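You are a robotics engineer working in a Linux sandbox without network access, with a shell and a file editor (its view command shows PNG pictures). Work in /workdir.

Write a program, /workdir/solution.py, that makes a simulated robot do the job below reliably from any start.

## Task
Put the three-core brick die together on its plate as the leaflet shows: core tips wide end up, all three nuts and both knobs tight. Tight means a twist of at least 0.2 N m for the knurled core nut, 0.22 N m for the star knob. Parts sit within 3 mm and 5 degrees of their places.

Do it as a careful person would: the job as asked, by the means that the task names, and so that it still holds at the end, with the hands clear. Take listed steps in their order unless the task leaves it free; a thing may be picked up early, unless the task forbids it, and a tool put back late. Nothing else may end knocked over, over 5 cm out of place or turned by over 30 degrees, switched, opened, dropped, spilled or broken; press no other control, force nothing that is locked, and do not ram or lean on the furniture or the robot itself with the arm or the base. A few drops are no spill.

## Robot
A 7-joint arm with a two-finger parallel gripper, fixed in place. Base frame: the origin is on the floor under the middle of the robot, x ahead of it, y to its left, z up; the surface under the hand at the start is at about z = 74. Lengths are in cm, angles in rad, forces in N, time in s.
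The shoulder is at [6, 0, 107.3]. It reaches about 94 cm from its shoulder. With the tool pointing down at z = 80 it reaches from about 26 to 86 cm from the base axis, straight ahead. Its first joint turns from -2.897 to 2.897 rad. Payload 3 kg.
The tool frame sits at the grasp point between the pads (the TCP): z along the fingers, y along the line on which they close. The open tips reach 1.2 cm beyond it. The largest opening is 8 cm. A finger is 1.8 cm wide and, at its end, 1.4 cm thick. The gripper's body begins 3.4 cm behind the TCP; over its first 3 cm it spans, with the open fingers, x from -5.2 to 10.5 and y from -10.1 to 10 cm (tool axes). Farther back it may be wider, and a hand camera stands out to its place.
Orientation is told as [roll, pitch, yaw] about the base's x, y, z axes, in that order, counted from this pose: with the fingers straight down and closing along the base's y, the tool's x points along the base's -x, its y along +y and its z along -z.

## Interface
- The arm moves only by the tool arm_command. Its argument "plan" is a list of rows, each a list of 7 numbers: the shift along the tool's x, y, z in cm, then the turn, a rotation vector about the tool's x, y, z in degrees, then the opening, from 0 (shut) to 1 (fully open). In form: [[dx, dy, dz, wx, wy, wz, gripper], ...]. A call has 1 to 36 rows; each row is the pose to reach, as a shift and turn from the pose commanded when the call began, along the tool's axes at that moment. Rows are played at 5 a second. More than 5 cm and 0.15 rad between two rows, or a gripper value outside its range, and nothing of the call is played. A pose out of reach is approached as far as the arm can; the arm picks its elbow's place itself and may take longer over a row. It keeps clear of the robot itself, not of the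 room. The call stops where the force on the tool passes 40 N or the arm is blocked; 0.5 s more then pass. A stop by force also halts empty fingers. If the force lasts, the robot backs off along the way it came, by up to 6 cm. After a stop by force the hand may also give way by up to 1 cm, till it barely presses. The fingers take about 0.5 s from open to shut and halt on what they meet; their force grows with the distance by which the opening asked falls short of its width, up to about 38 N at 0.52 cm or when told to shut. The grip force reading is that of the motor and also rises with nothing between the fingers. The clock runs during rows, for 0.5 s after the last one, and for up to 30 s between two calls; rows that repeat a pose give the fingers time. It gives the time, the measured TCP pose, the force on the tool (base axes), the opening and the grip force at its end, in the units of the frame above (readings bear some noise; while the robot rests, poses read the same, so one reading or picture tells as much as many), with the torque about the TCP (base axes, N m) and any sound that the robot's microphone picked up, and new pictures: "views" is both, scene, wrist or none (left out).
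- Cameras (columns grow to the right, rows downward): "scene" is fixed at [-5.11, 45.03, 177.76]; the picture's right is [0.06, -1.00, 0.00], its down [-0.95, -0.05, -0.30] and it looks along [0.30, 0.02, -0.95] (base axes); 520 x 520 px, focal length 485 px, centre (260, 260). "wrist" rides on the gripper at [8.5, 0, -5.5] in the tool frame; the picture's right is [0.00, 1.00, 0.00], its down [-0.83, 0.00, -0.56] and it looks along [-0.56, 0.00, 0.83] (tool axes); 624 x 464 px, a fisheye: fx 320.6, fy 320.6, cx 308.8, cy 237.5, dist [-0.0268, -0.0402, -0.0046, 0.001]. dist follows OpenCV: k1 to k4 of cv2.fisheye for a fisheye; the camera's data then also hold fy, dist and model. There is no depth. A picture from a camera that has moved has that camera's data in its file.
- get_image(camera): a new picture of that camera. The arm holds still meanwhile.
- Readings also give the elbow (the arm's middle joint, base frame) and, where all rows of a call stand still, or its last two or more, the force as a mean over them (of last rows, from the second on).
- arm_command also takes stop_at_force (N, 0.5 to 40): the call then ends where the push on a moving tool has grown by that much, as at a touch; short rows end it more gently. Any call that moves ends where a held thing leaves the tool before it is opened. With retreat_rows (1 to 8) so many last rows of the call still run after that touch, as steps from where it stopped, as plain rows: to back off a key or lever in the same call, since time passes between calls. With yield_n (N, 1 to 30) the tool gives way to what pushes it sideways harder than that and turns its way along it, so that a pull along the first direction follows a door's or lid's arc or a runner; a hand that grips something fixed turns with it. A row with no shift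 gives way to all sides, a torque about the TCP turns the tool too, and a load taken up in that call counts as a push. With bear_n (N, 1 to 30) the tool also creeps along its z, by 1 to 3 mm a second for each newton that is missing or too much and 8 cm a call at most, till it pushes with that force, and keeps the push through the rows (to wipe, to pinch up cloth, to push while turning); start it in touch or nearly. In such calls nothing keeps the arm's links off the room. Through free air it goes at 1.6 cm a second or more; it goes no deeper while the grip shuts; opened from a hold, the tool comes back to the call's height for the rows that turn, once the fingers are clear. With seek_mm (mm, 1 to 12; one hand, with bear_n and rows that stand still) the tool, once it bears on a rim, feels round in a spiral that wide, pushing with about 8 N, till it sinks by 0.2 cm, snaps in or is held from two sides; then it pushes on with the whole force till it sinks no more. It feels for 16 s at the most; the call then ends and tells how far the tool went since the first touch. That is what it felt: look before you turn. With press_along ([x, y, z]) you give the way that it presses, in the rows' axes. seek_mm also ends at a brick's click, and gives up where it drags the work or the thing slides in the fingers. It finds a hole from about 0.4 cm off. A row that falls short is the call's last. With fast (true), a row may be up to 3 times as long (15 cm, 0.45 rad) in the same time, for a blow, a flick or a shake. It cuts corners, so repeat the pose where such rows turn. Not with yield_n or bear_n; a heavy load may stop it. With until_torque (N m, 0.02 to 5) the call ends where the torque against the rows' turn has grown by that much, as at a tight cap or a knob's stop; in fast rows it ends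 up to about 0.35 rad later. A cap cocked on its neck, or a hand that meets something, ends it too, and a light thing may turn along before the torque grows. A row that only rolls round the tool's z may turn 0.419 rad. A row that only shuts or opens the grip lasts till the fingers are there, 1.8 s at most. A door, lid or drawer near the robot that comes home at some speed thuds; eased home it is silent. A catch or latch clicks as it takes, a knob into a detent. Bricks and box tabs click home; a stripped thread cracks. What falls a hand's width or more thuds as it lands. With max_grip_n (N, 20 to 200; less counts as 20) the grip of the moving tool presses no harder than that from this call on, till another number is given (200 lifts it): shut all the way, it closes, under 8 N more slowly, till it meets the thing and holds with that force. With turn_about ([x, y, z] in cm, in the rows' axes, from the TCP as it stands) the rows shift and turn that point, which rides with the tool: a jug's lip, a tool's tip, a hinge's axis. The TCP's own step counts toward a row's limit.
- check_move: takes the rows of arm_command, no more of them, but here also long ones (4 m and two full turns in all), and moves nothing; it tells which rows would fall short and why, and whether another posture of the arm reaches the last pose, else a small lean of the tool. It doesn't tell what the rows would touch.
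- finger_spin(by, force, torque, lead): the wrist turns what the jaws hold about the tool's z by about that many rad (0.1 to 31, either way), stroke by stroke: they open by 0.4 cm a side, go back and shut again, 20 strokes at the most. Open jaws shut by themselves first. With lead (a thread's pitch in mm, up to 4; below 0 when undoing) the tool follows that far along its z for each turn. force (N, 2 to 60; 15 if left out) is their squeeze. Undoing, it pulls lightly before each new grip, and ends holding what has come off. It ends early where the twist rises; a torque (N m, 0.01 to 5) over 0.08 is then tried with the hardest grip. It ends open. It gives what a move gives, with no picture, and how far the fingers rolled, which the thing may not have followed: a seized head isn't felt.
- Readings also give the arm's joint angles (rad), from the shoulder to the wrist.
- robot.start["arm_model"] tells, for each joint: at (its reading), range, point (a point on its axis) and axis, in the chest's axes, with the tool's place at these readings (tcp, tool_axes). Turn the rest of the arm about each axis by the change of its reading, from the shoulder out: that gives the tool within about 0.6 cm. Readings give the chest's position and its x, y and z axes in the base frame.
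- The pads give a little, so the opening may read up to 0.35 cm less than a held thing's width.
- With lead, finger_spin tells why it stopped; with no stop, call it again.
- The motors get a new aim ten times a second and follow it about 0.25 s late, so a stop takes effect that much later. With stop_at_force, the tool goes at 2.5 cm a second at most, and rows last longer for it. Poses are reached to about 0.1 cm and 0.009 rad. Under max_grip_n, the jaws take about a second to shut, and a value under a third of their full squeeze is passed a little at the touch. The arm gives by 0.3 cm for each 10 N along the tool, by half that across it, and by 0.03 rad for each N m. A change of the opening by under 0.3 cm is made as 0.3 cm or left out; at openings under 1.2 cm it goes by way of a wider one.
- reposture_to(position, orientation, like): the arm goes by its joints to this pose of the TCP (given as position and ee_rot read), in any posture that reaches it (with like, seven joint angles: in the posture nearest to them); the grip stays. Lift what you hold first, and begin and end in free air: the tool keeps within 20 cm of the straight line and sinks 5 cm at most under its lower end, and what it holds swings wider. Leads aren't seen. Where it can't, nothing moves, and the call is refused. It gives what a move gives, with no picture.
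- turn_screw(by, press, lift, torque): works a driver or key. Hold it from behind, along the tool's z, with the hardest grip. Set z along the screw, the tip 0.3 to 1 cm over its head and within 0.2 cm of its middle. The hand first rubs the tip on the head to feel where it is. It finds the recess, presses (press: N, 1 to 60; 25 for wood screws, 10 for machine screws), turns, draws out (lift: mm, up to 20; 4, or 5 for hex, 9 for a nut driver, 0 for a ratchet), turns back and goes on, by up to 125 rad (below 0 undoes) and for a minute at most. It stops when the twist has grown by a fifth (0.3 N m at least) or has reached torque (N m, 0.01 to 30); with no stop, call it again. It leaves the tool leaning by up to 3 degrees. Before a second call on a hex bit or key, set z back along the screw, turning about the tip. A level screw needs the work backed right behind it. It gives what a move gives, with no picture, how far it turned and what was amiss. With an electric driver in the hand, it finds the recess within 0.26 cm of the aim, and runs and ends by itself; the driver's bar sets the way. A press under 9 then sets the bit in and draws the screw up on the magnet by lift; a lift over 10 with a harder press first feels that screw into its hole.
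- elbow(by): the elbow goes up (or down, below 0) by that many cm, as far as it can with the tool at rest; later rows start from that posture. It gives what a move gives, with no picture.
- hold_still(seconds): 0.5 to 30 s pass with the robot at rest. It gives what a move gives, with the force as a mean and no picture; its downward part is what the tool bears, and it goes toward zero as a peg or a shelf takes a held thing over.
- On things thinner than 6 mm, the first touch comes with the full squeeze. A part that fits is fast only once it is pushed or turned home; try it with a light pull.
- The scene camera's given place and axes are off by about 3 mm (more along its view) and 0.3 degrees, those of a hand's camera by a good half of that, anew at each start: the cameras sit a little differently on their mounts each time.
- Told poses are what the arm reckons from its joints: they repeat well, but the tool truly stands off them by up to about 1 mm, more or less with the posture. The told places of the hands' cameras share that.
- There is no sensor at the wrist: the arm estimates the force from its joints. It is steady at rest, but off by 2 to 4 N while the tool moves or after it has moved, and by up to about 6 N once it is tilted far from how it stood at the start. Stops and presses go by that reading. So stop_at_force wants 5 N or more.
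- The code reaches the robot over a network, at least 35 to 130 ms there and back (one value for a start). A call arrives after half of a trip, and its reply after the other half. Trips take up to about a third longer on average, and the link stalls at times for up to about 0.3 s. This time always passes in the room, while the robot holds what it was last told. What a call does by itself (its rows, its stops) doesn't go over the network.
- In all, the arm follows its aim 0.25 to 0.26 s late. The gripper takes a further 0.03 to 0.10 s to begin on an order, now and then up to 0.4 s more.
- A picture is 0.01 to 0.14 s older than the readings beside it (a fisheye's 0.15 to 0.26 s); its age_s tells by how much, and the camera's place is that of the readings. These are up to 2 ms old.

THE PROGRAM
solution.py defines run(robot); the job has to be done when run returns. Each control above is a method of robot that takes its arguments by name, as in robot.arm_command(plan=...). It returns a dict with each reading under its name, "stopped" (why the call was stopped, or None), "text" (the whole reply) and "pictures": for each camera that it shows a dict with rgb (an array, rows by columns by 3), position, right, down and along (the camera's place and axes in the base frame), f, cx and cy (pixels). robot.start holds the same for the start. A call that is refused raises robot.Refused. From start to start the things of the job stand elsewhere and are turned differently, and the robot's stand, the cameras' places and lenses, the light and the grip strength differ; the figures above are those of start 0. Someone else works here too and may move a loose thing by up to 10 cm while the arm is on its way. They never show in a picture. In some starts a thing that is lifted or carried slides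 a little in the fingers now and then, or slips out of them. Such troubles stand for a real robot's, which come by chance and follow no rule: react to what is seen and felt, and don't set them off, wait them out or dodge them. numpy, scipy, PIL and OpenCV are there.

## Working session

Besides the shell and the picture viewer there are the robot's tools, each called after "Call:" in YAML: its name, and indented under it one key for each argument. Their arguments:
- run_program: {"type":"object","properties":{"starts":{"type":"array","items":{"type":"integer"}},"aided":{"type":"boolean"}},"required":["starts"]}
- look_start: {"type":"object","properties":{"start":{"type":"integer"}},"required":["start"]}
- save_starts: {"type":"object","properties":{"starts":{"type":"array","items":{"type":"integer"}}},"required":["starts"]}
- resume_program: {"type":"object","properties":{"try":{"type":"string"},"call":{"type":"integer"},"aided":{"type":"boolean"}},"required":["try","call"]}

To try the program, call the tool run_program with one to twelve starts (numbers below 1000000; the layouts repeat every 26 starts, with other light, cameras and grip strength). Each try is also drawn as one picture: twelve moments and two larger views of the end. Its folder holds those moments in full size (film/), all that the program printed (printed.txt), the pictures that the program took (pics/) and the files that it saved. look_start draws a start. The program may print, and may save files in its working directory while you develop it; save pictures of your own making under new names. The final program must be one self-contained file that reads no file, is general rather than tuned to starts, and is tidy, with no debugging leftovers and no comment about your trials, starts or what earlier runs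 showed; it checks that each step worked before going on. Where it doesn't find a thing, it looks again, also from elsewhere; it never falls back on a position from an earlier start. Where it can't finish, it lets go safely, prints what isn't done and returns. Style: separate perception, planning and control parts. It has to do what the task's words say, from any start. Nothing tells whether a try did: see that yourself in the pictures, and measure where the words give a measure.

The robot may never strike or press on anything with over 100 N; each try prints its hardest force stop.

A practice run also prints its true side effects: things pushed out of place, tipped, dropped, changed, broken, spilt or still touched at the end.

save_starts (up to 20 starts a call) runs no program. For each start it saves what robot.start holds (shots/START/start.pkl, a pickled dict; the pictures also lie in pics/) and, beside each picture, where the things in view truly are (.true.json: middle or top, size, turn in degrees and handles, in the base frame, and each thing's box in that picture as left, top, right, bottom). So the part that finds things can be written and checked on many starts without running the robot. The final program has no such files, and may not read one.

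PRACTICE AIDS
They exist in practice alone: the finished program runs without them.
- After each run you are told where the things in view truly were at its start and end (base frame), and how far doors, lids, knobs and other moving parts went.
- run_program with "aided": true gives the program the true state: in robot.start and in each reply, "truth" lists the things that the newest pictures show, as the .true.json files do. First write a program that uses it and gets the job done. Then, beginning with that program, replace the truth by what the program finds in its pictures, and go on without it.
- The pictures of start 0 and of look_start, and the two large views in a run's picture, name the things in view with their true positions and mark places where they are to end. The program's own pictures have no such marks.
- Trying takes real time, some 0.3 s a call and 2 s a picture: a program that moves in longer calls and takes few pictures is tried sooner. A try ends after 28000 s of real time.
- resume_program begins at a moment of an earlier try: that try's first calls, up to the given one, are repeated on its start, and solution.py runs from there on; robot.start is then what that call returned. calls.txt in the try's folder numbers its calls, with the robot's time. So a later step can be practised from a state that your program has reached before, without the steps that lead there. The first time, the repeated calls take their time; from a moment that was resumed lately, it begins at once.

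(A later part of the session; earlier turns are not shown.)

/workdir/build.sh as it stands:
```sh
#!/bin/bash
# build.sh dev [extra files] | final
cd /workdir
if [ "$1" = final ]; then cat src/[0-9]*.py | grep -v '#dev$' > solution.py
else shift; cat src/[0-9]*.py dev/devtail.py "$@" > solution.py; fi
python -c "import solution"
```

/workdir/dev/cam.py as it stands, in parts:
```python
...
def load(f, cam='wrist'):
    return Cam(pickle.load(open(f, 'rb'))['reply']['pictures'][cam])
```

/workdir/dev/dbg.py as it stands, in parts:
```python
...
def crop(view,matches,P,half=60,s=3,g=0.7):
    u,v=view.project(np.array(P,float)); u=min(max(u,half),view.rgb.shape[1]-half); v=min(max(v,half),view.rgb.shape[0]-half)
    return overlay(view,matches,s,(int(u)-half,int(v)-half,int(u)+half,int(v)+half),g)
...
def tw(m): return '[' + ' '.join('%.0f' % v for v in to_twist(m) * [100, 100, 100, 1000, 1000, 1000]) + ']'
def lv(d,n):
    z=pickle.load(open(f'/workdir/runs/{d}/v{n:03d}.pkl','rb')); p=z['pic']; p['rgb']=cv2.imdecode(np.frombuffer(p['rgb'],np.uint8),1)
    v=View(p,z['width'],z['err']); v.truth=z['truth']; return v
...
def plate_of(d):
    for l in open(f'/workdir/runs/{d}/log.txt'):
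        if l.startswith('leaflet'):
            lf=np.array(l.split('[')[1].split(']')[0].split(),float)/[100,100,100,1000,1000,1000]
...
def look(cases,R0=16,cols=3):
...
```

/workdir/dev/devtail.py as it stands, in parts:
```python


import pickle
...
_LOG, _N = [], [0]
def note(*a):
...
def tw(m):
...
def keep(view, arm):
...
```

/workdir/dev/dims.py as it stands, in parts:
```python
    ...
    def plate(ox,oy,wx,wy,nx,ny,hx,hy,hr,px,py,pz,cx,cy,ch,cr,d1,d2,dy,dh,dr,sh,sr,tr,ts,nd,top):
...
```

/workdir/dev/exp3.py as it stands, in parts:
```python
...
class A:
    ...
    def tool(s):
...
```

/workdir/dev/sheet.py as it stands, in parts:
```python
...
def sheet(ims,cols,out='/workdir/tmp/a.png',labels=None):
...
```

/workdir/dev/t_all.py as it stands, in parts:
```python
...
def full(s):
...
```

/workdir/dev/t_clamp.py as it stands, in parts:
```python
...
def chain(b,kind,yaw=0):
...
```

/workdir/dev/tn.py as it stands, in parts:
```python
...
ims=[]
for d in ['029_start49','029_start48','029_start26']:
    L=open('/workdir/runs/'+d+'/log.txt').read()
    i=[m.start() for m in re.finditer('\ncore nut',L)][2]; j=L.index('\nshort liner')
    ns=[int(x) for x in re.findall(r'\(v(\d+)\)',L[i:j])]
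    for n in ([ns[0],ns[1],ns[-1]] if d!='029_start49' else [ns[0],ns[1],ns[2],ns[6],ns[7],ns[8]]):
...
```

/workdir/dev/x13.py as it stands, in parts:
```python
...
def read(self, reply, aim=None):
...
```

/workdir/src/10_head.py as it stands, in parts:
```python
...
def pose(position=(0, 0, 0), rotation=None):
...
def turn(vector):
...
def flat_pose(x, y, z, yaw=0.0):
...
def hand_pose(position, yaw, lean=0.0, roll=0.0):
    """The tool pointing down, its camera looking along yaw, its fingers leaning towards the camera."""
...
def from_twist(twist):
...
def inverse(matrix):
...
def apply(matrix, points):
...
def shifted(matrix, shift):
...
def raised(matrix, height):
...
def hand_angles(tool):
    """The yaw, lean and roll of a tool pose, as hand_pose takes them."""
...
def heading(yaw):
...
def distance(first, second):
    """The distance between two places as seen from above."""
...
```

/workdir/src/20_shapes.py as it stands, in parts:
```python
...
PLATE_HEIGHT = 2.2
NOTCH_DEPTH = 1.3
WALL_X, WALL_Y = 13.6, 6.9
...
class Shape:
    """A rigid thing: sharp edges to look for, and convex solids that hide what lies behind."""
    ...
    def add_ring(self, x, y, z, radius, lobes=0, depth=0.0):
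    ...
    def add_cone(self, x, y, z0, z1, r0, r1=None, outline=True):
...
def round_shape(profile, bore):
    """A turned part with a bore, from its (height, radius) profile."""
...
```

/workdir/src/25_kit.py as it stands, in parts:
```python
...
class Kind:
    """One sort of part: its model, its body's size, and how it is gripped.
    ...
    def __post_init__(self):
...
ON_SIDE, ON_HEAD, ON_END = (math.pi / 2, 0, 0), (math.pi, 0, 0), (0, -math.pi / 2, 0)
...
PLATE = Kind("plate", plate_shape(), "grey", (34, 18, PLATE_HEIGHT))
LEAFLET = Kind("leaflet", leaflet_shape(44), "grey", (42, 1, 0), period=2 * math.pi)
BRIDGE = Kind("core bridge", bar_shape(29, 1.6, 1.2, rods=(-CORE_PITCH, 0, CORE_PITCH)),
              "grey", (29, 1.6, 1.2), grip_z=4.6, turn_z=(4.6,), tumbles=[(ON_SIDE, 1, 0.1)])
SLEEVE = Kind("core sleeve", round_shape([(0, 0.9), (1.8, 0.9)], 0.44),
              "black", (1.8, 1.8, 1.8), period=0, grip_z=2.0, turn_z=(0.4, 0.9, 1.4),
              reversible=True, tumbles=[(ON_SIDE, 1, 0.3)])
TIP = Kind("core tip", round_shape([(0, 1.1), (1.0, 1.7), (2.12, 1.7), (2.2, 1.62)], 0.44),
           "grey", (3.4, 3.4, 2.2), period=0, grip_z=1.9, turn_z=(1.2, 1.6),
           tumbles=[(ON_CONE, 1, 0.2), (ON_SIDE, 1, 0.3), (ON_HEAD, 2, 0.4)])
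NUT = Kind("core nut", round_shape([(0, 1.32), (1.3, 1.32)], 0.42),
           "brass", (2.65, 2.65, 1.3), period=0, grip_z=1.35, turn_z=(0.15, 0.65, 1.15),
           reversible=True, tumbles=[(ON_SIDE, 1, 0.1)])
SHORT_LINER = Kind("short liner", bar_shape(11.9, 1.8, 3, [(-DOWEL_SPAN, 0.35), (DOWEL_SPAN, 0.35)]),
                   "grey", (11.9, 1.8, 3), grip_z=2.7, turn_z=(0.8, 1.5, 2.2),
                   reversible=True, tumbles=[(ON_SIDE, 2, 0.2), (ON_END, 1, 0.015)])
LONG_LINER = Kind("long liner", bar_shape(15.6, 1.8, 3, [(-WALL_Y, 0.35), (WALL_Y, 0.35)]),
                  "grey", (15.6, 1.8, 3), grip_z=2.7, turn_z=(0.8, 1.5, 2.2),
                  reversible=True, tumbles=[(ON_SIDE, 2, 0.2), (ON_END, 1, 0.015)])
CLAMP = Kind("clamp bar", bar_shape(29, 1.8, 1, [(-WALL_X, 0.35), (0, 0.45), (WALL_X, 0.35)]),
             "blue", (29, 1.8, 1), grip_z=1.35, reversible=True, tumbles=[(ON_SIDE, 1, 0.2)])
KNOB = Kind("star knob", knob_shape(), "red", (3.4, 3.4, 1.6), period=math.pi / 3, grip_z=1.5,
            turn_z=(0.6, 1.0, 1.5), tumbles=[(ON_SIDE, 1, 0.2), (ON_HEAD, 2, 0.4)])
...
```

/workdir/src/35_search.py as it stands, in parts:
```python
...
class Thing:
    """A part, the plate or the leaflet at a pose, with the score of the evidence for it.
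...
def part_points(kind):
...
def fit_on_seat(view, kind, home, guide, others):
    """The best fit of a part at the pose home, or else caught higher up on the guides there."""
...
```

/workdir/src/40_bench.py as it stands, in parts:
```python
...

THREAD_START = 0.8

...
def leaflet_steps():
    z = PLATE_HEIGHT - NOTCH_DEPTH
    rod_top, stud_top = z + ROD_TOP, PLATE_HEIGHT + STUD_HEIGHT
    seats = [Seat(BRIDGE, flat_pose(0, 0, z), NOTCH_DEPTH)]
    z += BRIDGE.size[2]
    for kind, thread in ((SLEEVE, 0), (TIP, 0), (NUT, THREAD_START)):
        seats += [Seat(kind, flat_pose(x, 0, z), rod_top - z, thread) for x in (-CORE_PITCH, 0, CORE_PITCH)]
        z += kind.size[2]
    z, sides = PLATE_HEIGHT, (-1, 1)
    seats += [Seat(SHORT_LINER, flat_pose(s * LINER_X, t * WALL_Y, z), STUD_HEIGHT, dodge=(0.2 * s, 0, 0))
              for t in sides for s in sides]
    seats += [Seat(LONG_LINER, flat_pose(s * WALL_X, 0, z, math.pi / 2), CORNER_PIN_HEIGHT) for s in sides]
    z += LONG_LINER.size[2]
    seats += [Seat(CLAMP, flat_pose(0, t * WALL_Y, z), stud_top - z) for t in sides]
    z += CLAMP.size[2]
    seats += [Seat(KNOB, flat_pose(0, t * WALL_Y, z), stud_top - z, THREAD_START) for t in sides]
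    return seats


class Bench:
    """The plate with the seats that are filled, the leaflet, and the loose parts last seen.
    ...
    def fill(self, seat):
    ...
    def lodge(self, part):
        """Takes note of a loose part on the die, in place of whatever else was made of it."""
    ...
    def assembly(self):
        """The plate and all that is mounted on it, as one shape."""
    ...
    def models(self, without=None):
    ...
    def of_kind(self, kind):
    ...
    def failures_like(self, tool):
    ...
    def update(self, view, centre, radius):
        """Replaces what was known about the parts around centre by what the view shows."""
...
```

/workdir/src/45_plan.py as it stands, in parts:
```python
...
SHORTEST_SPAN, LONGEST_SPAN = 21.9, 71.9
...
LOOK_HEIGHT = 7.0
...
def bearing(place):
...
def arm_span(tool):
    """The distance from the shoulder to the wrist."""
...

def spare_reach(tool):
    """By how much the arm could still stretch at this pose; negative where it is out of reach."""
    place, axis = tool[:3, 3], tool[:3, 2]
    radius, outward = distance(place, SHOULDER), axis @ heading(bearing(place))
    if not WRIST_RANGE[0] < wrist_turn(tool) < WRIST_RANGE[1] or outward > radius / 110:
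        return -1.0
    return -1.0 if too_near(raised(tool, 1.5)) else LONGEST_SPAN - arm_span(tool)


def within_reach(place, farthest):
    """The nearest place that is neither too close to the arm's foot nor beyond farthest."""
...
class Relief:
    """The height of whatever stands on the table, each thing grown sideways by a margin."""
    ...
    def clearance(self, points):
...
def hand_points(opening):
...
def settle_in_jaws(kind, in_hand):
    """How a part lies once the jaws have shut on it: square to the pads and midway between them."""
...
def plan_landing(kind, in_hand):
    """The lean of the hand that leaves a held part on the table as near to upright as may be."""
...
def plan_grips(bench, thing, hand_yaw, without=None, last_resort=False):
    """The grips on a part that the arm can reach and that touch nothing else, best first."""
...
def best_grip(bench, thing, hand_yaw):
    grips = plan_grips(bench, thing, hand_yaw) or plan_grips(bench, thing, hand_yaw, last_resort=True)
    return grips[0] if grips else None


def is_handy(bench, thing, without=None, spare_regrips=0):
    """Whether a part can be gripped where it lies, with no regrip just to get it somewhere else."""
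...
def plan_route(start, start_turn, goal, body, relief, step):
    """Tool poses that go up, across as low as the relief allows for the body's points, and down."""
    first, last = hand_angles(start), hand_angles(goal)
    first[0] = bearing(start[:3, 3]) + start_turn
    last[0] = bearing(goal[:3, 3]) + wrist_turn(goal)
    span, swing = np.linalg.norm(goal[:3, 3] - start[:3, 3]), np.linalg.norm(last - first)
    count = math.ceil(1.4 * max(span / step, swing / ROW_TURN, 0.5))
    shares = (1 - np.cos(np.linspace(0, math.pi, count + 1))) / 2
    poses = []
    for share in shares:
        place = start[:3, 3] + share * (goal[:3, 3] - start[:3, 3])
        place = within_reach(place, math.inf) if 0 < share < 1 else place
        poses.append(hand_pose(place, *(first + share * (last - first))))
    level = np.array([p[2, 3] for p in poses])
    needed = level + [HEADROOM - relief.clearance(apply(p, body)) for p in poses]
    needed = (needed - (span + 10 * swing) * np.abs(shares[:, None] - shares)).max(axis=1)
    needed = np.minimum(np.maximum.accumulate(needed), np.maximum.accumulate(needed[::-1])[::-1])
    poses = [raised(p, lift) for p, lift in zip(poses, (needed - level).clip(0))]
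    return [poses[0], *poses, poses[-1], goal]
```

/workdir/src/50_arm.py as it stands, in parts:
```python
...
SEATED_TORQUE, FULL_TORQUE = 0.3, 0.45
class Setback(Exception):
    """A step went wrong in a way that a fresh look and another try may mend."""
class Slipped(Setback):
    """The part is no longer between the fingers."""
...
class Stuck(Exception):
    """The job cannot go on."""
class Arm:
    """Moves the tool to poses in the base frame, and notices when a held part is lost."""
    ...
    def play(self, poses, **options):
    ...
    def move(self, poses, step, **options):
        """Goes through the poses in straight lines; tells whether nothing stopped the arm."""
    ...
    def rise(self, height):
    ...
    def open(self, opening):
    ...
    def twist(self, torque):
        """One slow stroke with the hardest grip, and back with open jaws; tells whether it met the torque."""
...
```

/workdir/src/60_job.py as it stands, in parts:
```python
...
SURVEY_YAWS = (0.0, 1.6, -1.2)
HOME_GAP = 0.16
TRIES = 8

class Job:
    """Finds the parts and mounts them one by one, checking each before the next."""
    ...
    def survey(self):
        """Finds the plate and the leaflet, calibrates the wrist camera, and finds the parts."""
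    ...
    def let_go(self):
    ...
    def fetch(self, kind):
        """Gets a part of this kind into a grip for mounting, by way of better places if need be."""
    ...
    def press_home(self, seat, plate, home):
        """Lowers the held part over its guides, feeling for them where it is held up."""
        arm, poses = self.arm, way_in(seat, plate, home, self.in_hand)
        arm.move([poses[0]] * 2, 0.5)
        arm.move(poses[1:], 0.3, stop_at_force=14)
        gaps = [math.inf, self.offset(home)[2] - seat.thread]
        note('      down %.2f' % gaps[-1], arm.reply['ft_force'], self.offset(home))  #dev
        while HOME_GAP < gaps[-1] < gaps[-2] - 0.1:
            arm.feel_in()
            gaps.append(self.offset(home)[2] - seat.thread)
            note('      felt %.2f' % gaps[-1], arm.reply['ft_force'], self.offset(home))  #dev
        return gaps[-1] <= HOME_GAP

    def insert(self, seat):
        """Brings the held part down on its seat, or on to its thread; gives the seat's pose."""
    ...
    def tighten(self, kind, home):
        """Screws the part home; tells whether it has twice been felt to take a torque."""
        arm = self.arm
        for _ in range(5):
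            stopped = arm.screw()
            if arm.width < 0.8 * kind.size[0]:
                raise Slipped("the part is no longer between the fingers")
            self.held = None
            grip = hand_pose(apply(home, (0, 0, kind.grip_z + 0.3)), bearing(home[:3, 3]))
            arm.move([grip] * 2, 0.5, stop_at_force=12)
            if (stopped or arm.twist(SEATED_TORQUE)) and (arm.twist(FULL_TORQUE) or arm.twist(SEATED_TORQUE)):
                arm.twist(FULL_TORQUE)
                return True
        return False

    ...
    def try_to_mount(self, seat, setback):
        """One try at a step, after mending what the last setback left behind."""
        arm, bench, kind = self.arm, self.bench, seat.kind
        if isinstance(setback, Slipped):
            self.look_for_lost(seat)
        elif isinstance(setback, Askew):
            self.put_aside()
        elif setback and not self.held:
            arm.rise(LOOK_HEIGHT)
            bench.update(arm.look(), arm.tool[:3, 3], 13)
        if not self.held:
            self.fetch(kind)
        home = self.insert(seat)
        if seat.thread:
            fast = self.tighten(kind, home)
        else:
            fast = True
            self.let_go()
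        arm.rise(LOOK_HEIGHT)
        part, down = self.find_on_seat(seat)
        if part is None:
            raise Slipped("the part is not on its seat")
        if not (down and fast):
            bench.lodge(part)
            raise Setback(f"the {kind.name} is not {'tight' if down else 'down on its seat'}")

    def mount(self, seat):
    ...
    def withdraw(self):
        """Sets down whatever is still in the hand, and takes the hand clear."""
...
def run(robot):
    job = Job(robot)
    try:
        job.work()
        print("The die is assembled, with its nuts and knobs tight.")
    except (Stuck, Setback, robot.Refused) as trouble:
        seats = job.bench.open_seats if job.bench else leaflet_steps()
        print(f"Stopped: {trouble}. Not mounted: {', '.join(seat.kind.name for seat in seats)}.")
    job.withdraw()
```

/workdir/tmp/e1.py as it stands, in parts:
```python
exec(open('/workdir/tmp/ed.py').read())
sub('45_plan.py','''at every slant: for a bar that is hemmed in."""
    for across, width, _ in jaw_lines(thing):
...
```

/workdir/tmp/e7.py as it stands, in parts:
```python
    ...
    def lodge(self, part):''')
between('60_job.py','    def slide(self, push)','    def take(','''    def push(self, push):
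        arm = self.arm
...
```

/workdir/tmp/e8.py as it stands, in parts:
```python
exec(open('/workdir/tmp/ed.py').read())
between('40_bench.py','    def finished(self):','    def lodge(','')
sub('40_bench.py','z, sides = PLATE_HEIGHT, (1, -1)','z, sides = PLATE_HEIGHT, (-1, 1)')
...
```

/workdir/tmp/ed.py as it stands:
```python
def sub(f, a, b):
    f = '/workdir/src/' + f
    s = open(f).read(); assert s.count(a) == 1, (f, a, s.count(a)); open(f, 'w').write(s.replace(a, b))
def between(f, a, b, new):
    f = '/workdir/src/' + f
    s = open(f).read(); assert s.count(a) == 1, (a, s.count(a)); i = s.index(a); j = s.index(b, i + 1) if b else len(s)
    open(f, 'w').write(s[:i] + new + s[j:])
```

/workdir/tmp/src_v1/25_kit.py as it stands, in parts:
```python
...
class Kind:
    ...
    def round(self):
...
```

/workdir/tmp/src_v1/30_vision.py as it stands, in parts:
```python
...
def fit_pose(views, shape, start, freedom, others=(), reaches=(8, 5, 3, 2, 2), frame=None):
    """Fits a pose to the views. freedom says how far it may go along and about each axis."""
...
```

```bash
cd /workdir; cat > dev/tn2.py <<'E'
import sys; sys.path.insert(0,'/workdir/dev')
from dbg import *
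ims=[]
for d,n,p in (('014_start10',34,(49.87,20.27,75.32)),('014_start10',35,(49.87,20.27,75.32)),('014_start10',36,(49.87,20.27,75.32)),('014_start10',37,None),('014_start10',39,None),('014_start10',40,None),('014_start12',149,None),('014_start13',252,None)):
    v=lv(d,n); p=v.tool[:3,3]+(0,0,-0.6) if p is None else np.array(p)
    ims.append(cv2.resize(crop(v,[],p,70 if np.linalg.norm(v.eye-p)<13 else 45,3,0.6),(380,380),interpolation=cv2.INTER_CUBIC))
sheet(ims,4)
E
python dev/tn2.py
```

```text
(no output)
```

View /workdir/tmp/a.png

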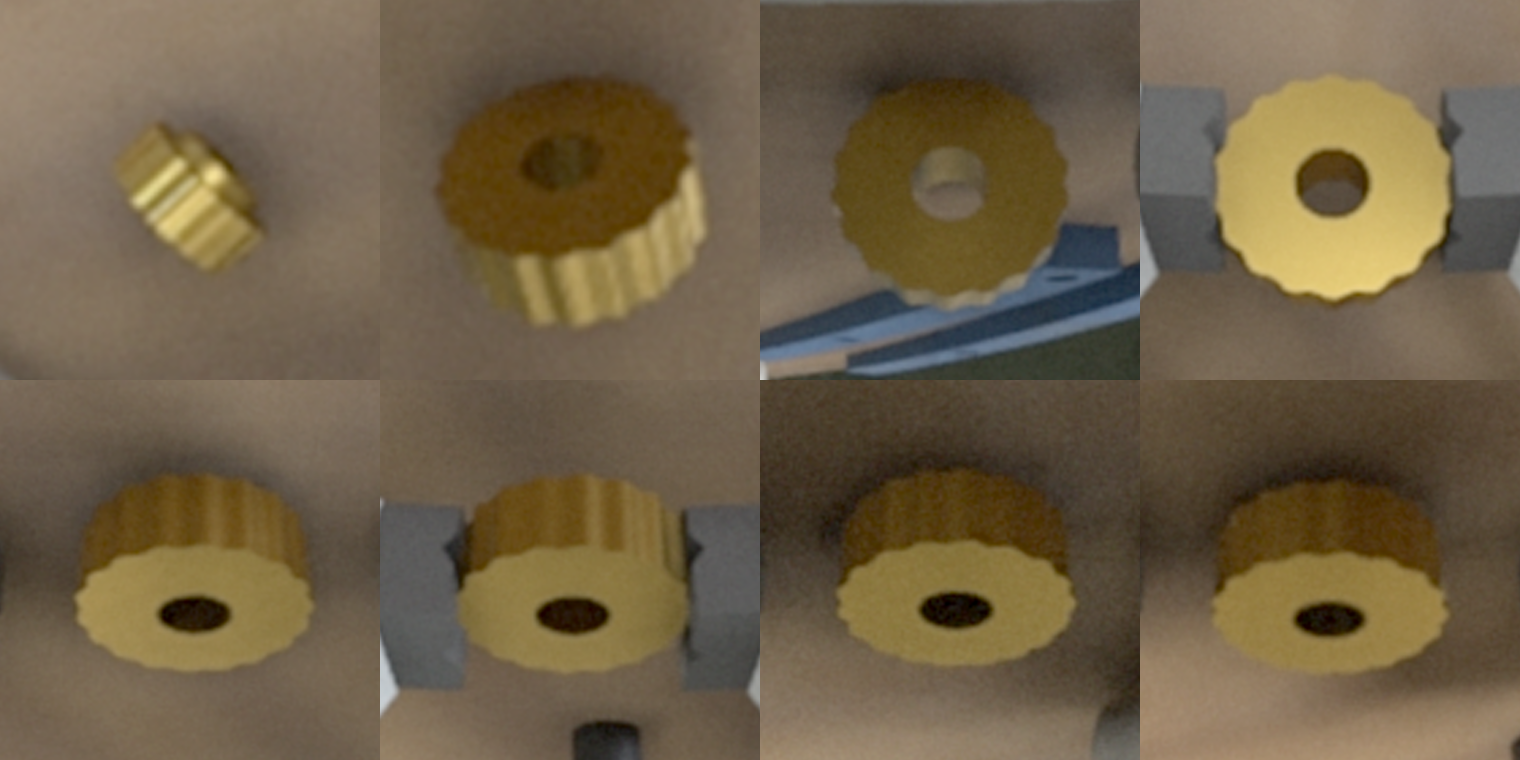

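```bash
cd /workdir; cat > tmp/e3.py <<'E'
exec(open('/workdir/tmp/ed.py').read())
between('20_shapes.py','def knob_shape','def leaflet_shape','''def nut_shape(hub, top, radius, lobes=0, depth=0.0):
    """A round or lobed head on a narrower hub, with a threaded bore."""
    shape = Shape()
    for z in (hub, top):
        shape.add_ring(0, 0, z, radius, lobes, depth)
    for z, ring in ((top, 0.42), (0, 0.42), (0, 0.9)):
        shape.add_ring(0, 0, z, ring)
    shape.add_cone(0, 0, 0, hub, 0.9, outline=False)
    shape.add_cone(0, 0, hub, top, radius - 0.7 * depth, outline=not lobes)
    for angle in np.linspace(0, 2 * math.pi, lobes, endpoint=False):
        shape.add_cone(*(radius + depth - 0.64) * heading(angle)[:2], hub, top, 0.64, outline=False)
    return shape


''')
between('25_kit.py','NUT = Kind','SHORT_LINER = Kind','''NUT = Kind("core nut", nut_shape(0.3, 1.3, 1.32), "brass", (2.65, 2.65, 1.3), period=0, grip_z=1.35,
           turn_z=(0.35, 0.8, 1.25), tumbles=[(ON_SIDE, 1, 0.1), (ON_HEAD, 2, 0.4)])
''')
between('25_kit.py','KNOB = Kind','PARTS = ','''KNOB = Kind("star knob", nut_shape(0.5, 1.6, 1.67, lobes=6, depth=0.13), "red", (3.4, 3.4, 1.6),
            period=math.pi / 3, grip_z=1.5, turn_z=(0.6, 1.0, 1.5), tumbles=[(ON_SIDE, 1, 0.2), (ON_HEAD, 2, 0.4)])
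''')
E
python tmp/e3.py; cat > dev/tk2.py <<'E'
import sys; sys.path.insert(0,'/workdir/dev')
from dbg import *
V=[]
for d in sorted(glob.glob('/workdir/runs/029_*')):
    L=open(d+'/log.txt').read()
    for m in re.finditer(r'width[^\n]*\n\s+\(v(\d+)\)\n\s+in hand core nut',L): V.append(lv(d.split('/')[-1],int(m.group(1))))
ih=inverse(hand_pose((0,0,1.3),0))
for z0,r in [(0.3,1.32),(0.25,1.32),(0.35,1.32),(0.3,1.30),(0.3,1.34)]:
    s=nut_shape(z0,1.3,r); F=[fit_pose([v],s,v.tool@ih,np.array([.15,.03,.3,.01,.02,0]),(),(6,5,3,2,2),v.tool) for v in V]
    T=np.array([apply(inverse(v.tool),f.pose[:3,3]) for v,f in zip(V,F)])
    rms=np.mean([np.sqrt(np.average(f.edges[0].offsets.clip(-1.5,1.5)**2,weights=f.edges[0].strength)) for f in F])
    print(z0,r,'sup %.3f rms %.3f'%(np.mean([f.support for f in F]),rms),T.mean(0),T.std(0))
look([('014_start10',34,[NUT]),('014_start10',35,[NUT]),('014_start10',36,[NUT]),('013_start7',34,[NUT]),('018_start1',47,[NUT]),('024_start2',63,[NUT])])
E
python dev/tk2.py
```

```text
0.3 1.32 sup 0.898 rms 0.475 [0.003 0.005 1.289] [0.034 0.012 0.036]
0.25 1.32 sup 0.862 rms 0.528 [-0.051  0.004  1.319] [0.03  0.012 0.035]
0.35 1.32 sup 0.798 rms 0.638 [0.059 0.004 1.256] [0.03  0.011 0.039]
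0.3 1.3 sup 0.859 rms 0.548 [0.044 0.004 1.261] [0.037 0.012 0.035]
0.3 1.34 sup 0.909 rms 0.452 [-0.035  0.004  1.315] [0.035 0.012 0.036]
014_start10 34 6s [('re nut', 0, 0.92, 74.7, 0.04)]
014_start10 35 4s [('re nut', 1, 0.84, 75.3, 12.36)]
014_start10 36 5s [('re nut', 1, 0.66, 75.4, 12.35)]
013_start7 34 4s [('re nut', 0, 0.9, 74.7, 0.04), ('re nut', 0, 0.87, 74.6, 29.02), ('re nut', 0, 0.86, 74.6, 20.83)]
018_start1 47 1s [('re nut', 0, 0.92, 74.7, 0.06)]
024_start2 63 3s [('re nut', 0, 0.93, 74.7, 0.12), ('re nut', 0, 0.82, 74.6, 13.56)]
```

```bash
cd /workdir; cat > tmp/e4.py <<'E'
exec(open('/workdir/tmp/ed.py').read())
sub('45_plan.py','''def spare_reach(tool):''','''def not_too_far(tool):
    while arm_span(tool) > LONGEST_SPAN - 1:
        tool = shifted(tool, -0.2 * heading(bearing(tool[:3, 3])))
    return tool


def spare_reach(tool):''')
sub('45_plan.py','''        place = start[:3, 3] + share * (goal[:3, 3] - start[:3, 3])
        place = within_reach(place, math.inf) if 0 < share < 1 else place
        poses.append(hand_pose(place, *(first + share * (last - first))))
''','''        place, angles = start[:3, 3] + share * (goal[:3, 3] - start[:3, 3]), first + share * (last - first)
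        between = not_too_far(hand_pose(within_reach(place, math.inf), *angles))
        poses.append(between if 0 < share < 1 else hand_pose(place, *angles))
''')
sub('45_plan.py','''    grips = plan_grips(bench, thing, hand_yaw) or plan_grips(bench, thing, hand_yaw, last_resort=True)
    return grips[0] if grips else None
''','''    grips = plan_grips(bench, thing, hand_yaw)
    if not grips or bench.failures_like(grips[0].tool):
        grips = plan_grips(bench, thing, hand_yaw, last_resort=True)
    return grips[0] if grips else None
''')
sub('60_job.py','HOME_GAP = 0.16\n','HOME_GAP, THREAD_GAP = 0.16, 0.1\n')
sub('60_job.py','''        while HOME_GAP < gaps[-1] < gaps[-2] - 0.1:''','''        while (THREAD_GAP if seat.thread else HOME_GAP) < gaps[-1] < gaps[-2] - 0.1:''')
sub('60_job.py','''        """Screws the part home; tells whether it has twice been felt to take a torque."""''','''        """Screws the part home, until it has twice been felt to take a torque or the pads only slip on it."""''')
sub('60_job.py','''                arm.twist(FULL_TORQUE)
                return True
        return False
''','''                arm.twist(FULL_TORQUE)
                return
        print(f"A {kind.name} was turned with the hardest grip, but its torque could not be felt.")
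''')
sub('60_job.py','''            fast = self.tighten(kind, home)
        else:
            fast = True
            self.let_go()''','''            self.tighten(kind, home)
        else:
            self.let_go()''')
sub('60_job.py','''        if not (down and fast):
            bench.lodge(part)
            raise Setback(f"the {kind.name} is not {'tight' if down else 'down on its seat'}")''','''        if not down:
            bench.lodge(part)
            raise Setback(f"the {kind.name} is not down on its seat")''')
sub('60_job.py','''print("The die is assembled, with its nuts and knobs tight.")''','''print("The die is assembled.")''')
E
python tmp/e4.py; cat > dev/tk4.py <<'E'
import sys; sys.path.insert(0,'/workdir/dev')
from dbg import *
for K in (NUT,KNOB):
  for d in sorted(glob.glob('/workdir/runs/029_*')):
    L=open(d+'/log.txt').read(); o=[]
    for m in re.finditer(r'\(v(\d+)\)\n\s+plate[^\n]*\n\s+sits',L):
        head=re.findall(r'\n((?:core|star|short|long|clamp) \w+) \[([^\]]*)\]',L[:m.start()])[-1]
        if head[0]!=K.name: continue
        v=lv(d.split('/')[-1],int(m.group(1))); P,LF=plate_of(d.split('/')[-1]); b=Bench(Thing(PLATE,P),Thing(LEAFLET,LF))
        xy=np.array(head[1].split(),float)
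        for seat in list(b.open_seats):
            if seat.kind is K and distance(seat.pose[:3,3],xy)<0.1: break
            b.fill(seat)
        pl=fit_pose([v],b.assembly(),P,np.array([0.15,0.15,0.08,0.002,0.002,0.004]),(),(5,3,2,2),P@seat.pose).pose
        f=fit_on_seat(v,K,pl@seat.pose,seat.guide,[(b.assembly(),pl)])
        o.append('%.2f z%+.2f'%(f.support,(inverse(pl@seat.pose)@f.pose)[2,3]))
    print(K.name,d[-2:],o)
E
python dev/tk4.py
```

```text
core nut 26 ['0.84 z+0.10', '0.92 z+0.10', '0.97 z+0.03']
core nut 29 ['0.84 z+0.12', '0.90 z+0.07', '0.91 z+0.04']
core nut 31 ['0.85 z+0.09', '0.89 z+0.07', '0.89 z+0.03']
core nut 33 ['0.91 z+0.13', '0.92 z+0.10', '0.90 z+0.03']
core nut 45 ['0.86 z+0.08', '0.86 z+0.05', '0.91 z-0.00']
core nut 46 ['0.91 z+0.11', '0.86 z+0.07', '0.93 z+0.01']
core nut 47 ['0.84 z+0.14', '0.87 z+0.05', '0.90 z+0.05']
core nut 48 ['0.92 z+0.09', '0.93 z+0.05', '0.90 z+0.02']
core nut 49 ['0.89 z+0.10', '0.92 z+0.08', '1.00 z+0.36', '0.98 z+0.37', '0.96 z+0.40', '0.93 z+0.03']
core nut 50 ['0.91 z+0.11', '0.88 z+0.07', '0.94 z+0.02']
core nut 51 ['0.85 z+0.09', '0.84 z+0.08', '0.90 z+0.02']
core nut 65 ['0.86 z+0.05', '0.86 z+0.05', '0.90 z+0.03']
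star knob 26 ['0.99 z-0.04', '0.99 z-0.00']
star knob 29 ['1.00 z-0.04', '1.00 z-0.04']
star knob 31 ['1.00 z-0.05', '1.00 z-0.05']
star knob 33 ['1.00 z-0.01', '0.97 z-0.08']
star knob 45 ['0.99 z-0.04', '0.97 z-0.02']
star knob 46 ['1.00 z-0.06', '0.99 z-0.07']
star knob 47 ['0.99 z+0.02', '0.99 z-0.01']
star knob 48 ['0.97 z-0.06', '0.25 z-0.11', '0.11 z+0.08', '0.12 z-0.16']
star knob 49 ['0.97 z-0.04', '0.99 z-0.03']
star knob 50 ['0.99 z+0.26', '0.99 z+0.26', '0.89 z+0.24', '0.97 z-0.05', '1.00 z-0.03']
star knob 51 ['0.99 z-0.03', '1.00 z-0.02']
star knob 65 ['0.94 z-0.06', '1.00 z-0.00']
```

```bash
cd /workdir; cat > dev/tk5.py <<'E'
import sys; sys.path.insert(0,'/workdir/dev')
from dbg import *
for d in ['029_start47','029_start33','029_start26','029_start45']:
    L=open('/workdir/runs/'+d+'/log.txt').read(); P,LF=plate_of(d); b=Bench(Thing(PLATE,P),Thing(LEAFLET,LF))
    i=L.index('\nshort liner'); ns=[int(x) for x in re.findall(r'\(v(\d+)\)\n\s+(?:plate|in hand)',L[i:])]
    for seat in list(b.open_seats)[:10]: b.fill(seat)
    V=[lv(d,n) for n in ns]; V=[v for v in V if distance(v.eye,P[:3,3])<22][:14]
    for v in V:   # make the bare plate fit in each view
        f=fit_pose([v],PLATE.shape,P,np.array([0.15,0.15,0.08,0.002,0.002,0.004]),[(b.assembly(),P)][:0],(5,3,2,2)).pose
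        v.pose=P@inverse(f)@v.pose; v.eye=v.pose[:3,3]
    o=[]
    for seat in b.filled_seats[:1]+b.filled_seats[4:]:
        f=fit_pose(V,seat.kind.shape,P@seat.pose,np.array([.1,.1,.3,.001,.001,.001]),[(s.kind.shape,P@s.pose) for s in b.filled_seats if s is not seat],(5,3,2,2))
        o.append('%s %.2f %s'%(seat.kind.name[5:],f.support,tw(inverse(P@seat.pose)@f.pose)[:-7]))
    print(d,len(V),o)
E
python dev/tk5.py
```

```text
029_start47 14 ['bridge 0.57 [-5 -1 3 ', 'tip 0.83 [-7 2 9 -', 'tip 0.75 [-3 -0 11 -0', 'tip 0.75 [-7 -5 9 -0', 'nut 0.96 [-4 5 7 -0', 'nut 0.95 [-5 0 8 ', 'nut 0.87 [-5 -4 8 ']
029_start33 14 ['bridge 0.59 [-1 -3 4 ', 'tip 0.85 [5 -4 9 -', 'tip 0.79 [3 -3 9 ', 'tip 0.82 [-0 1 8 0', 'nut 0.88 [1 -1 8 0', 'nut 0.91 [1 -3 7 ', 'nut 0.88 [1 -5 7']
029_start26 14 ['bridge 0.60 [5 -1 4 ', 'tip 0.80 [-5 2 10 -', 'tip 0.76 [-5 -3 10 -0', 'tip 0.75 [-0 -3 7 -', 'nut 0.96 [-3 4 8 -0', 'nut 0.92 [-4 0 8 ', 'nut 0.93 [-5 -3 6 ']
029_start45 14 ['bridge 0.57 [2 -1 3 -', 'tip 0.82 [5 3 8 ', 'tip 0.77 [4 0 8 ', 'tip 0.77 [6 -6 6', 'nut 0.88 [4 4 8 -', 'nut 0.91 [4 -1 7 -', 'nut 0.90 [3 -5 7']
```

```bash
cd /workdir; cat > dev/tk2.py <<'E'
import sys; sys.path.insert(0,'/workdir/dev')
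from dbg import *
def views(name):
    V=[]
    for d in sorted(glob.glob('/workdir/runs/029_*')):
        L=open(d+'/log.txt').read()
        for m in re.finditer(r'width[^\n]*\n\s+\(v(\d+)\)\n\s+in hand '+name,L): V.append(lv(d.split('/')[-1],int(m.group(1))))
    return V
def tst(V,s,gz,lab):
    ih=inverse(hand_pose((0,0,gz),0))
    F=[fit_pose([v],s,v.tool@ih,np.array([.15,.03,.3,.01,.02,0]),(),(6,5,3,2,2),v.tool) for v in V]
    T=np.array([apply(inverse(v.tool),f.pose[:3,3]) for v,f in zip(V,F)])
    rms=np.median([np.sqrt(np.average(f.edges[0].offsets.clip(-1.5,1.5)**2,weights=f.edges[0].strength)) for f in F])
    print(lab,'sup %.3f rms %.3f'%(np.median([f.support for f in F]),rms),np.median(T,0))
V=views('core sleeve')
for h,r in ((1.76,.9),(1.8,.9),(1.84,.9),(1.88,.9)): tst(V,round_shape([(0,r),(h,r)],0.44),1.93,(h,r))
V=views('core tip')
for h,r in ((2.16,1.1),(2.2,1.1),(2.24,1.1),(2.2,1.06)): tst(V,round_shape([(0,r),(h-1.2,1.7),(h-.08,1.7),(h,1.62)],0.44),1.83,(h,r))
E
python dev/tk2.py; python - <<'E'
import json,glob,re
import numpy as np
for t in json.load(open('/workdir/shots/19/pics/000_scene.true.json'))['things'][:4]: print(t['name'],t['size'],t['centre'])
from collections import defaultdict
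D=defaultdict(list)
for f in glob.glob('/workdir/runs/029_*/log.txt'):
    for blk in re.split(r'\n(?=[a-z])',open(f).read()):
        m=re.findall(r'down (\S+)',blk); s=re.findall(r'sits \S+ \d+ \[\S+ \S+ (\S+)',blk)
        if m and float(m[-1])<0.2 and s: D[blk.split(' [')[0]].append((float(m[-1]),float(s[-1])/100))
for k,v in D.items(): print(k,len(v),np.mean(v,0).round(3),np.std(v,0).round(3))
E
```

```text
(1.76, 0.9) sup 0.905 rms 0.383 [0.024 0.005 1.872]
(1.8, 0.9) sup 0.924 rms 0.312 [-0.007  0.004  1.928]
(1.84, 0.9) sup 0.919 rms 0.322 [-0.057  0.003  1.997]
(1.88, 0.9) sup 0.865 rms 0.469 [-0.055  0.001  2.039]
(2.16, 1.1) sup 0.902 rms 0.355 [0.083 0.004 1.763]
(2.2, 1.1) sup 0.907 rms 0.290 [0.032 0.003 1.832]
(2.24, 1.1) sup 0.896 rms 0.331 [-0.016  0.002  1.895]
(2.2, 1.06) sup 0.892 rms 0.401 [0.096 0.004 1.797]
core bridge [29.0, 1.6, 6.2] [38.4, -19.5, 77.1]
core sleeve [1.8, 1.8, 1.8] [18.0, -47.0, 74.9]
core tip [3.4, 3.4, 2.2] [18.1, -39.9, 75.1]
core sleeve [1.8, 1.8, 1.8] [41.5, -67.8, 74.9]Traceback (most recent call last):
  File "<stdin>", line 9, in <module>
ValueError: could not convert string to float: 'on'
```

```bash
cd /workdir; cat > dev/t_down.py <<'E'
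import json,glob,re,sys
import numpy as np
from collections import defaultdict
D=defaultdict(list)
for f in glob.glob(f'/workdir/runs/{sys.argv[1]}_*/log.txt'):
    for blk in re.split(r'\n(?=[a-z])',open(f).read()):
        m=re.findall(r'  down (\S+)',blk); s=re.findall(r'sits \S+ \d+ \[\S+ \S+ (\S+)',blk)
        if m and float(m[-1])<0.2 and s: D[blk.split(' [')[0]].append((float(m[-1]),float(s[-1])/100))
for k,v in D.items(): print(k,len(v),'down, sits: mean',np.mean(v,0).round(3),'std',np.std(v,0).round(3),'max',np.max(v,0))
E
python dev/t_down.py 029
```

```text
core bridge 12 down, sits: mean [0.032 0.024] std [0.026 0.013] max [0.08 0.05]
core sleeve 31 down, sits: mean [0.083 0.048] std [0.03  0.035] max [0.15 0.09]
core tip 27 down, sits: mean [0.082 0.103] std [0.023 0.015] max [0.12 0.13]
core nut 36 down, sits: mean [0.018 0.066] std [0.034 0.037] max [0.08 0.15]
short liner 48 down, sits: mean [-0.013 -0.053] std [0.034 0.031] max [0.13 0.07]
long liner 22 down, sits: mean [-0.025 -0.05 ] std [0.036 0.019] max [ 0.08 -0.01]
clamp bar 23 down, sits: mean [-0.003  0.006] std [0.035 0.028] max [0.09 0.06]
star knob 23 down, sits: mean [-0.017 -0.014] std [0.048 0.043] max [0.12 0.04]
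```

```bash
cd /workdir; cat > tmp/e5.py <<'E'
exec(open('/workdir/tmp/ed.py').read())
sub('20_shapes.py','NOTCH_DEPTH = 1.3','NOTCH_DEPTH = 1.24')
sub('40_bench.py','THREAD_START = 0.8','NUT_THREAD, KNOB_THREAD = 0.76, 0.8')
sub('40_bench.py','(NUT, THREAD_START)','(NUT, NUT_THREAD)')
sub('40_bench.py','stud_top - z, THREAD_START)','stud_top - z, KNOB_THREAD)')
E
python tmp/e5.py; grep -n THREAD_START src/* dev/x1*.py; for f in x10 x11 x12 x14; do echo "# $f"; cat dev/$f.py; done; grep -h "slipped at" runs/01[7-9]*/log.txt runs/02[0-3]*/log.txt runs/02[79]*/log.txt | grep -o "\[[^]]*\] plate" | awk '{print $(NF-1)}' | tr -d ']' | sort -n | tr '\n' ' '
```

```text
# x10

def dev_tight(job, kind, home):
    arm = job.arm
    if kind is NUT and job.bench.wanted(NUT) != 2: return
    def yaw():
        r = arm.play([arm.aim] * 2, views='wrist')
        c = [t for t in r.get('truth') or [] if kind.name in t['name'] and distance(t['centre'], home[:3, 3]) < 1]
        return c[0]['yaw'] if c else None
    out = [yaw()]
    arm.move([hand_pose(apply(home, (0, 0, kind.grip_z + 0.3)), bearing(home[:3, 3]) + 0.7)] * 2, 0.5, stop_at_force=12)
    for limit in (0.15, 0.25, 0.35, 0.5):
        met = arm.twist(limit)
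        out.append((limit, met, yaw()))
    note('   X tight', out)
# x11

def dev_skip(job):
    for seat in job.bench.open_seats:
        if seat.thread:
            seat.pose = raised(seat.pose, seat.thread); seat.guide -= seat.thread; seat.thread = 0
# x12

_read = Arm.read
VERB = [False]
def read(self, reply, aim=None):
    if VERB[0]: print(reply['time'], reply['position'], np.round(reply['joint angles'], 2), reply['elbow'], [ (k, v) for k, v in reply.items() if 'short' in k or 'short' in str(v)[:0]], re.findall(r'[^.]*short[^\n]*', reply['text'])[:1])
    return _read(self, reply, aim)
import re
Arm.read = read
def run(robot):
    job = Job(robot); arm = job.arm
    job.survey()
    bench = job.bench
    bench.open_seats = [s for s in bench.open_seats if s.kind in (CLAMP, KNOB)]
    job.travel(hand_pose((53.7, 18.6, 85.8), 0))
    VERB[0] = True
    try:
        job.fetch(CLAMP)
        print('got it'); arm.open(3); job.held = None
    except Setback as s:
        print(s)
    def check(p, yaw):
        t = to_twist(inverse(arm.aim) @ hand_pose(p, yaw))
        r = robot.check_move(plan=[[*t[:3].tolist(), *np.degrees(t[3:]).tolist(), 0.4]])
        print('   check', p, yaw, r['text'][:260].replace('\n', ' | '))
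    p = arm.tool[:3, 3].round(1)
    check(p + (0, 0, 3), arm.yaw); check(p + (0, -3, 0), arm.yaw); check(p + (3, 0, 0), arm.yaw); check(p, arm.yaw - 0.5)
    arm.move([shifted(arm.aim, (6, 0, 6))], 2)
    arm.read(robot.elbow(by=40))
    arm.move([shifted(arm.aim, (6, 0, 0))], 2)
    arm.read(robot.elbow(by=40))
# x14

_RNG = [None]
DROP = {SLEEVE: (2,), TIP: (1,), NUT: (0,), SHORT_LINER: (1, 3), LONG_LINER: (1,), CLAMP: (1,), KNOB: (1,)}
_ARMED, _LIMIT = [False], [1e9]
_route = plan_route
_travel = Job.travel
def travel(self, goal):
    if not (_ARMED[0] and self.held and overlap(Thing(SLEEVE, flat_pose(*goal[:2, 3], TABLE_Z)), self.bench.plate)):
        return _travel(self, goal)
    _ARMED[0] = False
    arm, bench = self.arm, self.bench
    body = np.vstack([hand_points(max(arm.opening, arm.width)), apply(self.in_hand, part_points(self.held))])
    route = plan_route(arm.aim, arm.wrist_turn, goal, body, Relief(bench.models(), 1.5, TABLE_Z + bench.tallest_loose() - 0.6), 1.2)
    over = [k for k, p in enumerate(route[:-4]) if (np.abs(apply(inverse(bench.plate.pose), p[:3, 3]))[:2] < (17.5, 9.5)).all()]
    k = over[_RNG[0].integers(len(over))] if over else len(route) - 1
    arm.move(route[:k + 1], 1.56)
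    note('   X drop'); arm.open(arm.width + 0.8)
    _LIMIT[0] = arm.reply['time'] + 170
    raise Slipped('dropped for the test')
Job.travel = travel
_look = Arm.look
def look(self):
    if self.reply['time'] > _LIMIT[0] and not self.held_width: _LIMIT[0] = 1e9; raise Stuck('test time')
    return _look(self)
Arm.look = look
_lost = Job.look_for_lost
def look_for_lost(self, seat):
    _lost(self, seat)
    T = self.arm.reply.get('truth') or []
    P = inverse(self.bench.plate.pose)
    note('   truth', [(apply(P, t['centre']).round(1).tolist(), t['tilt']) for t in T if seat.kind.name[-6:] in t['name']])
Job.look_for_lost = look_for_lost
def x_work(self):
    self.survey()
    b = self.bench
    _RNG[0] = np.random.default_rng(int(1000 * b.plate.pose[0, 3]))
    for seat in b.open_seats:
        if seat.thread:
            seat.pose = raised(seat.pose, seat.thread); seat.guide -= seat.thread; seat.thread = 0
    count, dead = {}, []
    for seat in list(b.open_seats):
        n = count[seat.kind] = count.get(seat.kind, -1) + 1
        if seat.kind in (TIP, NUT) and seat.pose[0, 3] in dead or seat.kind is NUT and n > 0:
            b.open_seats.remove(seat); continue
        note(seat.kind.name, seat.pose[:2, 3], 't', self.arm.reply['time'])
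        _ARMED[0], _LIMIT[0] = n in DROP.get(seat.kind, ()), 1e9
        try:
            self.mount(seat)
        except Stuck as s:
            note('SETBACK STUCK', s); _LIMIT[0] = 1e9
            self.withdraw(); self.held = None
            b.open_seats.remove(seat); b.failures = []
            if seat.kind in (SLEEVE, TIP): dead.append(seat.pose[0, 3])
            if seat.kind in (SHORT_LINER, LONG_LINER, CLAMP): return
Job.work = x_work
  78.86 78.89 78.95 78.97 79.01 79.37 79.59 79.61 79.61 80.27 80.34 80.39 82.33 82.39 83.64 84.09 84.98 
```

```bash
cd /workdir; cat > dev/x17.py <<'E'

_RNG = [None]
_ARMED, _LIMIT = [False], [1e9]
def dev_hook(job, plan):
    if not _ARMED[0]: return
    _ARMED[0] = False
    arm, rng = job.arm, _RNG[0]
    way = heading(rng.uniform(0, 6.3))
    if Relief(job.bench.models(), 1.0).clearance(apply(shifted(raised(arm.aim, 4.2), 2 * way), np.vstack([hand_points(4), apply(job.in_hand, part_points(job.held))]))) < 0.5:
        way = 0 * way
    tilt = rng.normal(0, 0.13, 2) * ((1, 1) if job.held.round else (1, 0.3))
    top = raised(arm.aim, 4.2) @ from_twist((0, 0, 0, *tilt, 0))
    arm.move([raised(arm.aim, 2), top], 1.2)
    note('   X drop'); arm.held_width = None
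    arm.opening = arm.width + 1.0
    arm.play([shifted(top, way), shifted(top, 2 * way), shifted(top, 2 * way)])
    _LIMIT[0] = arm.reply['time'] + 420
    raise Slipped('dropped for the test')
_look = Arm.look
def look(self):
    if self.reply['time'] > _LIMIT[0] and not self.held_width: _LIMIT[0] = 1e9; raise Stuck('test time')
    _N[0] = _N[0]
    return _look(self)
Arm.look = look
_keep = keep
def keep(view, arm):
    try: _keep(view, arm)
    except Stuck:
        if _N[0] > 420: raise
def flip_one_nut(job):
    b, real = job.bench, NUT.shape
    fake = Shape()
    for z, r in ((0, 1.32), (1.0, 1.32), (0, 0.42), (1.3, 0.42), (1.3, 0.9)): fake.add_ring(0, 0, z, r)
    fake.add_cone(0, 0, 0, 1.0, 1.32); fake.add_cone(0, 0, 1.0, 1.3, 0.9, outline=False)
    flip = pose((0, 0, 1.3), turn(ON_HEAD))
    def swap(shape):
        NUT.shape = shape; NUT.__post_init__(); part_points.cache_clear()
        for t in b.of_kind(NUT): t.pose = t.pose @ flip
    swap(fake); b.fallen.add(NUT)
    try:
        job.fetch(NUT)
        job.let_go(); job.arm.rise(LOOK_HEIGHT)
    except Setback as s:
        note('SETBACK flipping', s); job.withdraw(); job.held = None
    swap(real); note('   X flipped')
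    b.update(job.arm.look(), job.arm.tool[:3, 3], 13)
def x_work(self):
    self.survey()
    b = self.bench
    _RNG[0] = np.random.default_rng(int(1000 * b.plate.pose[0, 3]))
    for seat in b.open_seats:
        if seat.thread:
            seat.pose = raised(seat.pose, seat.thread); seat.guide -= seat.thread; seat.thread = 0
    dead, flipped = [], False
    for seat in list(b.open_seats):
        if seat.kind in (TIP, NUT) and seat.pose[0, 3] in dead:
            b.open_seats.remove(seat); continue
        note(seat.kind.name, seat.pose[:2, 3], 't', self.arm.reply['time'])
        try:
            _LIMIT[0], _ARMED[0] = 1e9, False
            if seat.kind is NUT and not flipped:
                flipped = True; flip_one_nut(self)
            _ARMED[0] = _RNG[0].random() < 0.45
            self.mount(seat)
        except Stuck as s:
            note('SETBACK STUCK', s); _LIMIT[0] = 1e9
            self.withdraw(); self.held = None
            b.open_seats.remove(seat); b.failures = []
            if seat.kind in (SLEEVE, TIP): dead.append(seat.pose[0, 3])
            if seat.kind in (BRIDGE, SHORT_LINER, LONG_LINER, CLAMP): return
Job.work = x_work
_print = print
def print(*a):
    if not str(a[0]).startswith(('Trying', '   slipped')): _print(*a)
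E
./build.sh dev dev/x17.py; cat > dev/t_nf.py <<'E'
import sys; sys.path.insert(0,'/workdir/dev')
from t_all import *
b,lf=full(19)
for seat in list(b.open_seats):
    if seat.kind is NUT: break
    b.fill(seat)
n=b.of_kind(NUT)[0]
for K in (NUT,):
  for r in K.rests:
    for yaw in (0,1.5,3,4.5)[:4 if r.lying else 1]:
        b.loose=[x for x in b.loose if x.kind is not K]+[Thing(K,flat_pose(*n.place[:2],74,yaw)@r.pose,1)]
        print(K.rests.index(r),yaw,chain(b,K))
E
python dev/t_nf.py
```

```text
0 0 (' G0(r36)', True)
1 0 (' G1(r37) G0(r40)', True)
1 1.5 (' G1(r36) G0(r40)', True)
1 3 (' G1(r36) G0(r41)', True)
1 4.5 (' G1(r36) G0(r40)', True)
2 0 (' G3(r36) NOSPOT', False)
```

```bash
cd /workdir; cat > dev/t_nf2.py <<'E'
import sys; sys.path.insert(0,'/workdir/dev')
from t_all import *
b,lf=full(19)
for seat in list(b.open_seats):
    if seat.kind is NUT: break
    b.fill(seat)
n=b.of_kind(NUT)[0]; K=NUT
for st in (0.1,0.15,0.2,0.25):
  for tz in ((0.35,0.8,1.25),(-0.1,0.35,0.8,1.25)):
    K.rests[1].settle=st; K.turn_z=tz
    for xy in ((40,-8),(20,-50)):
        t=Thing(K,flat_pose(*n.place[:2],74,0)@K.rests[2].pose,1) if xy[0]==20 else Thing(K,flat_pose(28,-58,74,0)@K.rests[2].pose,1)
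        b.loose=[t]
        g=best_grip(b,t,0); l=plan_landing(K,settle_in_jaws(K,inverse(g.tool)@t.pose))
        print(st,tz,g.regrips,hand_angles(g.tool)[1].round(2),(g.tool[2,3]-74).round(2),'land %.2f h %.2f cost %.1f'%(l.lean,l.height,l.cost),chain(b,K))
E
python dev/t_nf2.py
```

```text
Still running in the background as job /tmp/bash_jobs.1000/e6d40a30d58c (pid 9751).
```

```bash
kill -- -$(cat /tmp/bash_jobs.1000/e6d40a30d58c/pid); cd /workdir; sed -i 's/,chain(b,K))/,flush=True)/' dev/t_nf2.py; timeout 100 python dev/t_nf2.py
```

```text
0.1 (0.35, 0.8, 1.25) 3 0.0 1.3 land 0.00 h 1.30 cost 0.0
0.1 (0.35, 0.8, 1.25) 3 0.0 1.3 land 0.00 h 1.30 cost 0.0
0.1 (-0.1, 0.35, 0.8, 1.25) 3 0.0 1.4 land 0.00 h 1.40 cost 0.0
0.1 (-0.1, 0.35, 0.8, 1.25) 3 0.0 1.4 land 0.00 h 1.40 cost 0.0
0.15 (0.35, 0.8, 1.25) 2 -0.5 1.69 land 0.93 h 1.71 cost 2.9
0.15 (0.35, 0.8, 1.25) 2 -0.5 1.69 land 0.93 h 1.71 cost 2.9
0.15 (-0.1, 0.35, 0.8, 1.25) 2 -0.5 1.69 land 0.93 h 1.71 cost 2.9
0.15 (-0.1, 0.35, 0.8, 1.25) 2 -0.5 1.69 land 0.93 h 1.71 cost 2.9
0.2 (0.35, 0.8, 1.25) 2 -0.5 1.69 land 0.91 h 1.57 cost 2.2
0.2 (0.35, 0.8, 1.25) 2 -0.5 1.69 land 0.91 h 1.57 cost 2.2
0.2 (-0.1, 0.35, 0.8, 1.25) 2 -0.5 1.69 land 0.91 h 1.57 cost 2.2
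0.2 (-0.1, 0.35, 0.8, 1.25) 2 -0.5 1.69 land 0.91 h 1.57 cost 2.2
0.25 (0.35, 0.8, 1.25) 2 -0.5 1.69 land 0.91 h 1.57 cost 2.2
0.25 (0.35, 0.8, 1.25) 2 -0.5 1.69 land 0.91 h 1.57 cost 2.2
0.25 (-0.1, 0.35, 0.8, 1.25) 2 -0.5 1.69 land 0.91 h 1.57 cost 2.2
0.25 (-0.1, 0.35, 0.8, 1.25) 2 -0.5 1.69 land 0.91 h 1.57 cost 2.2
```

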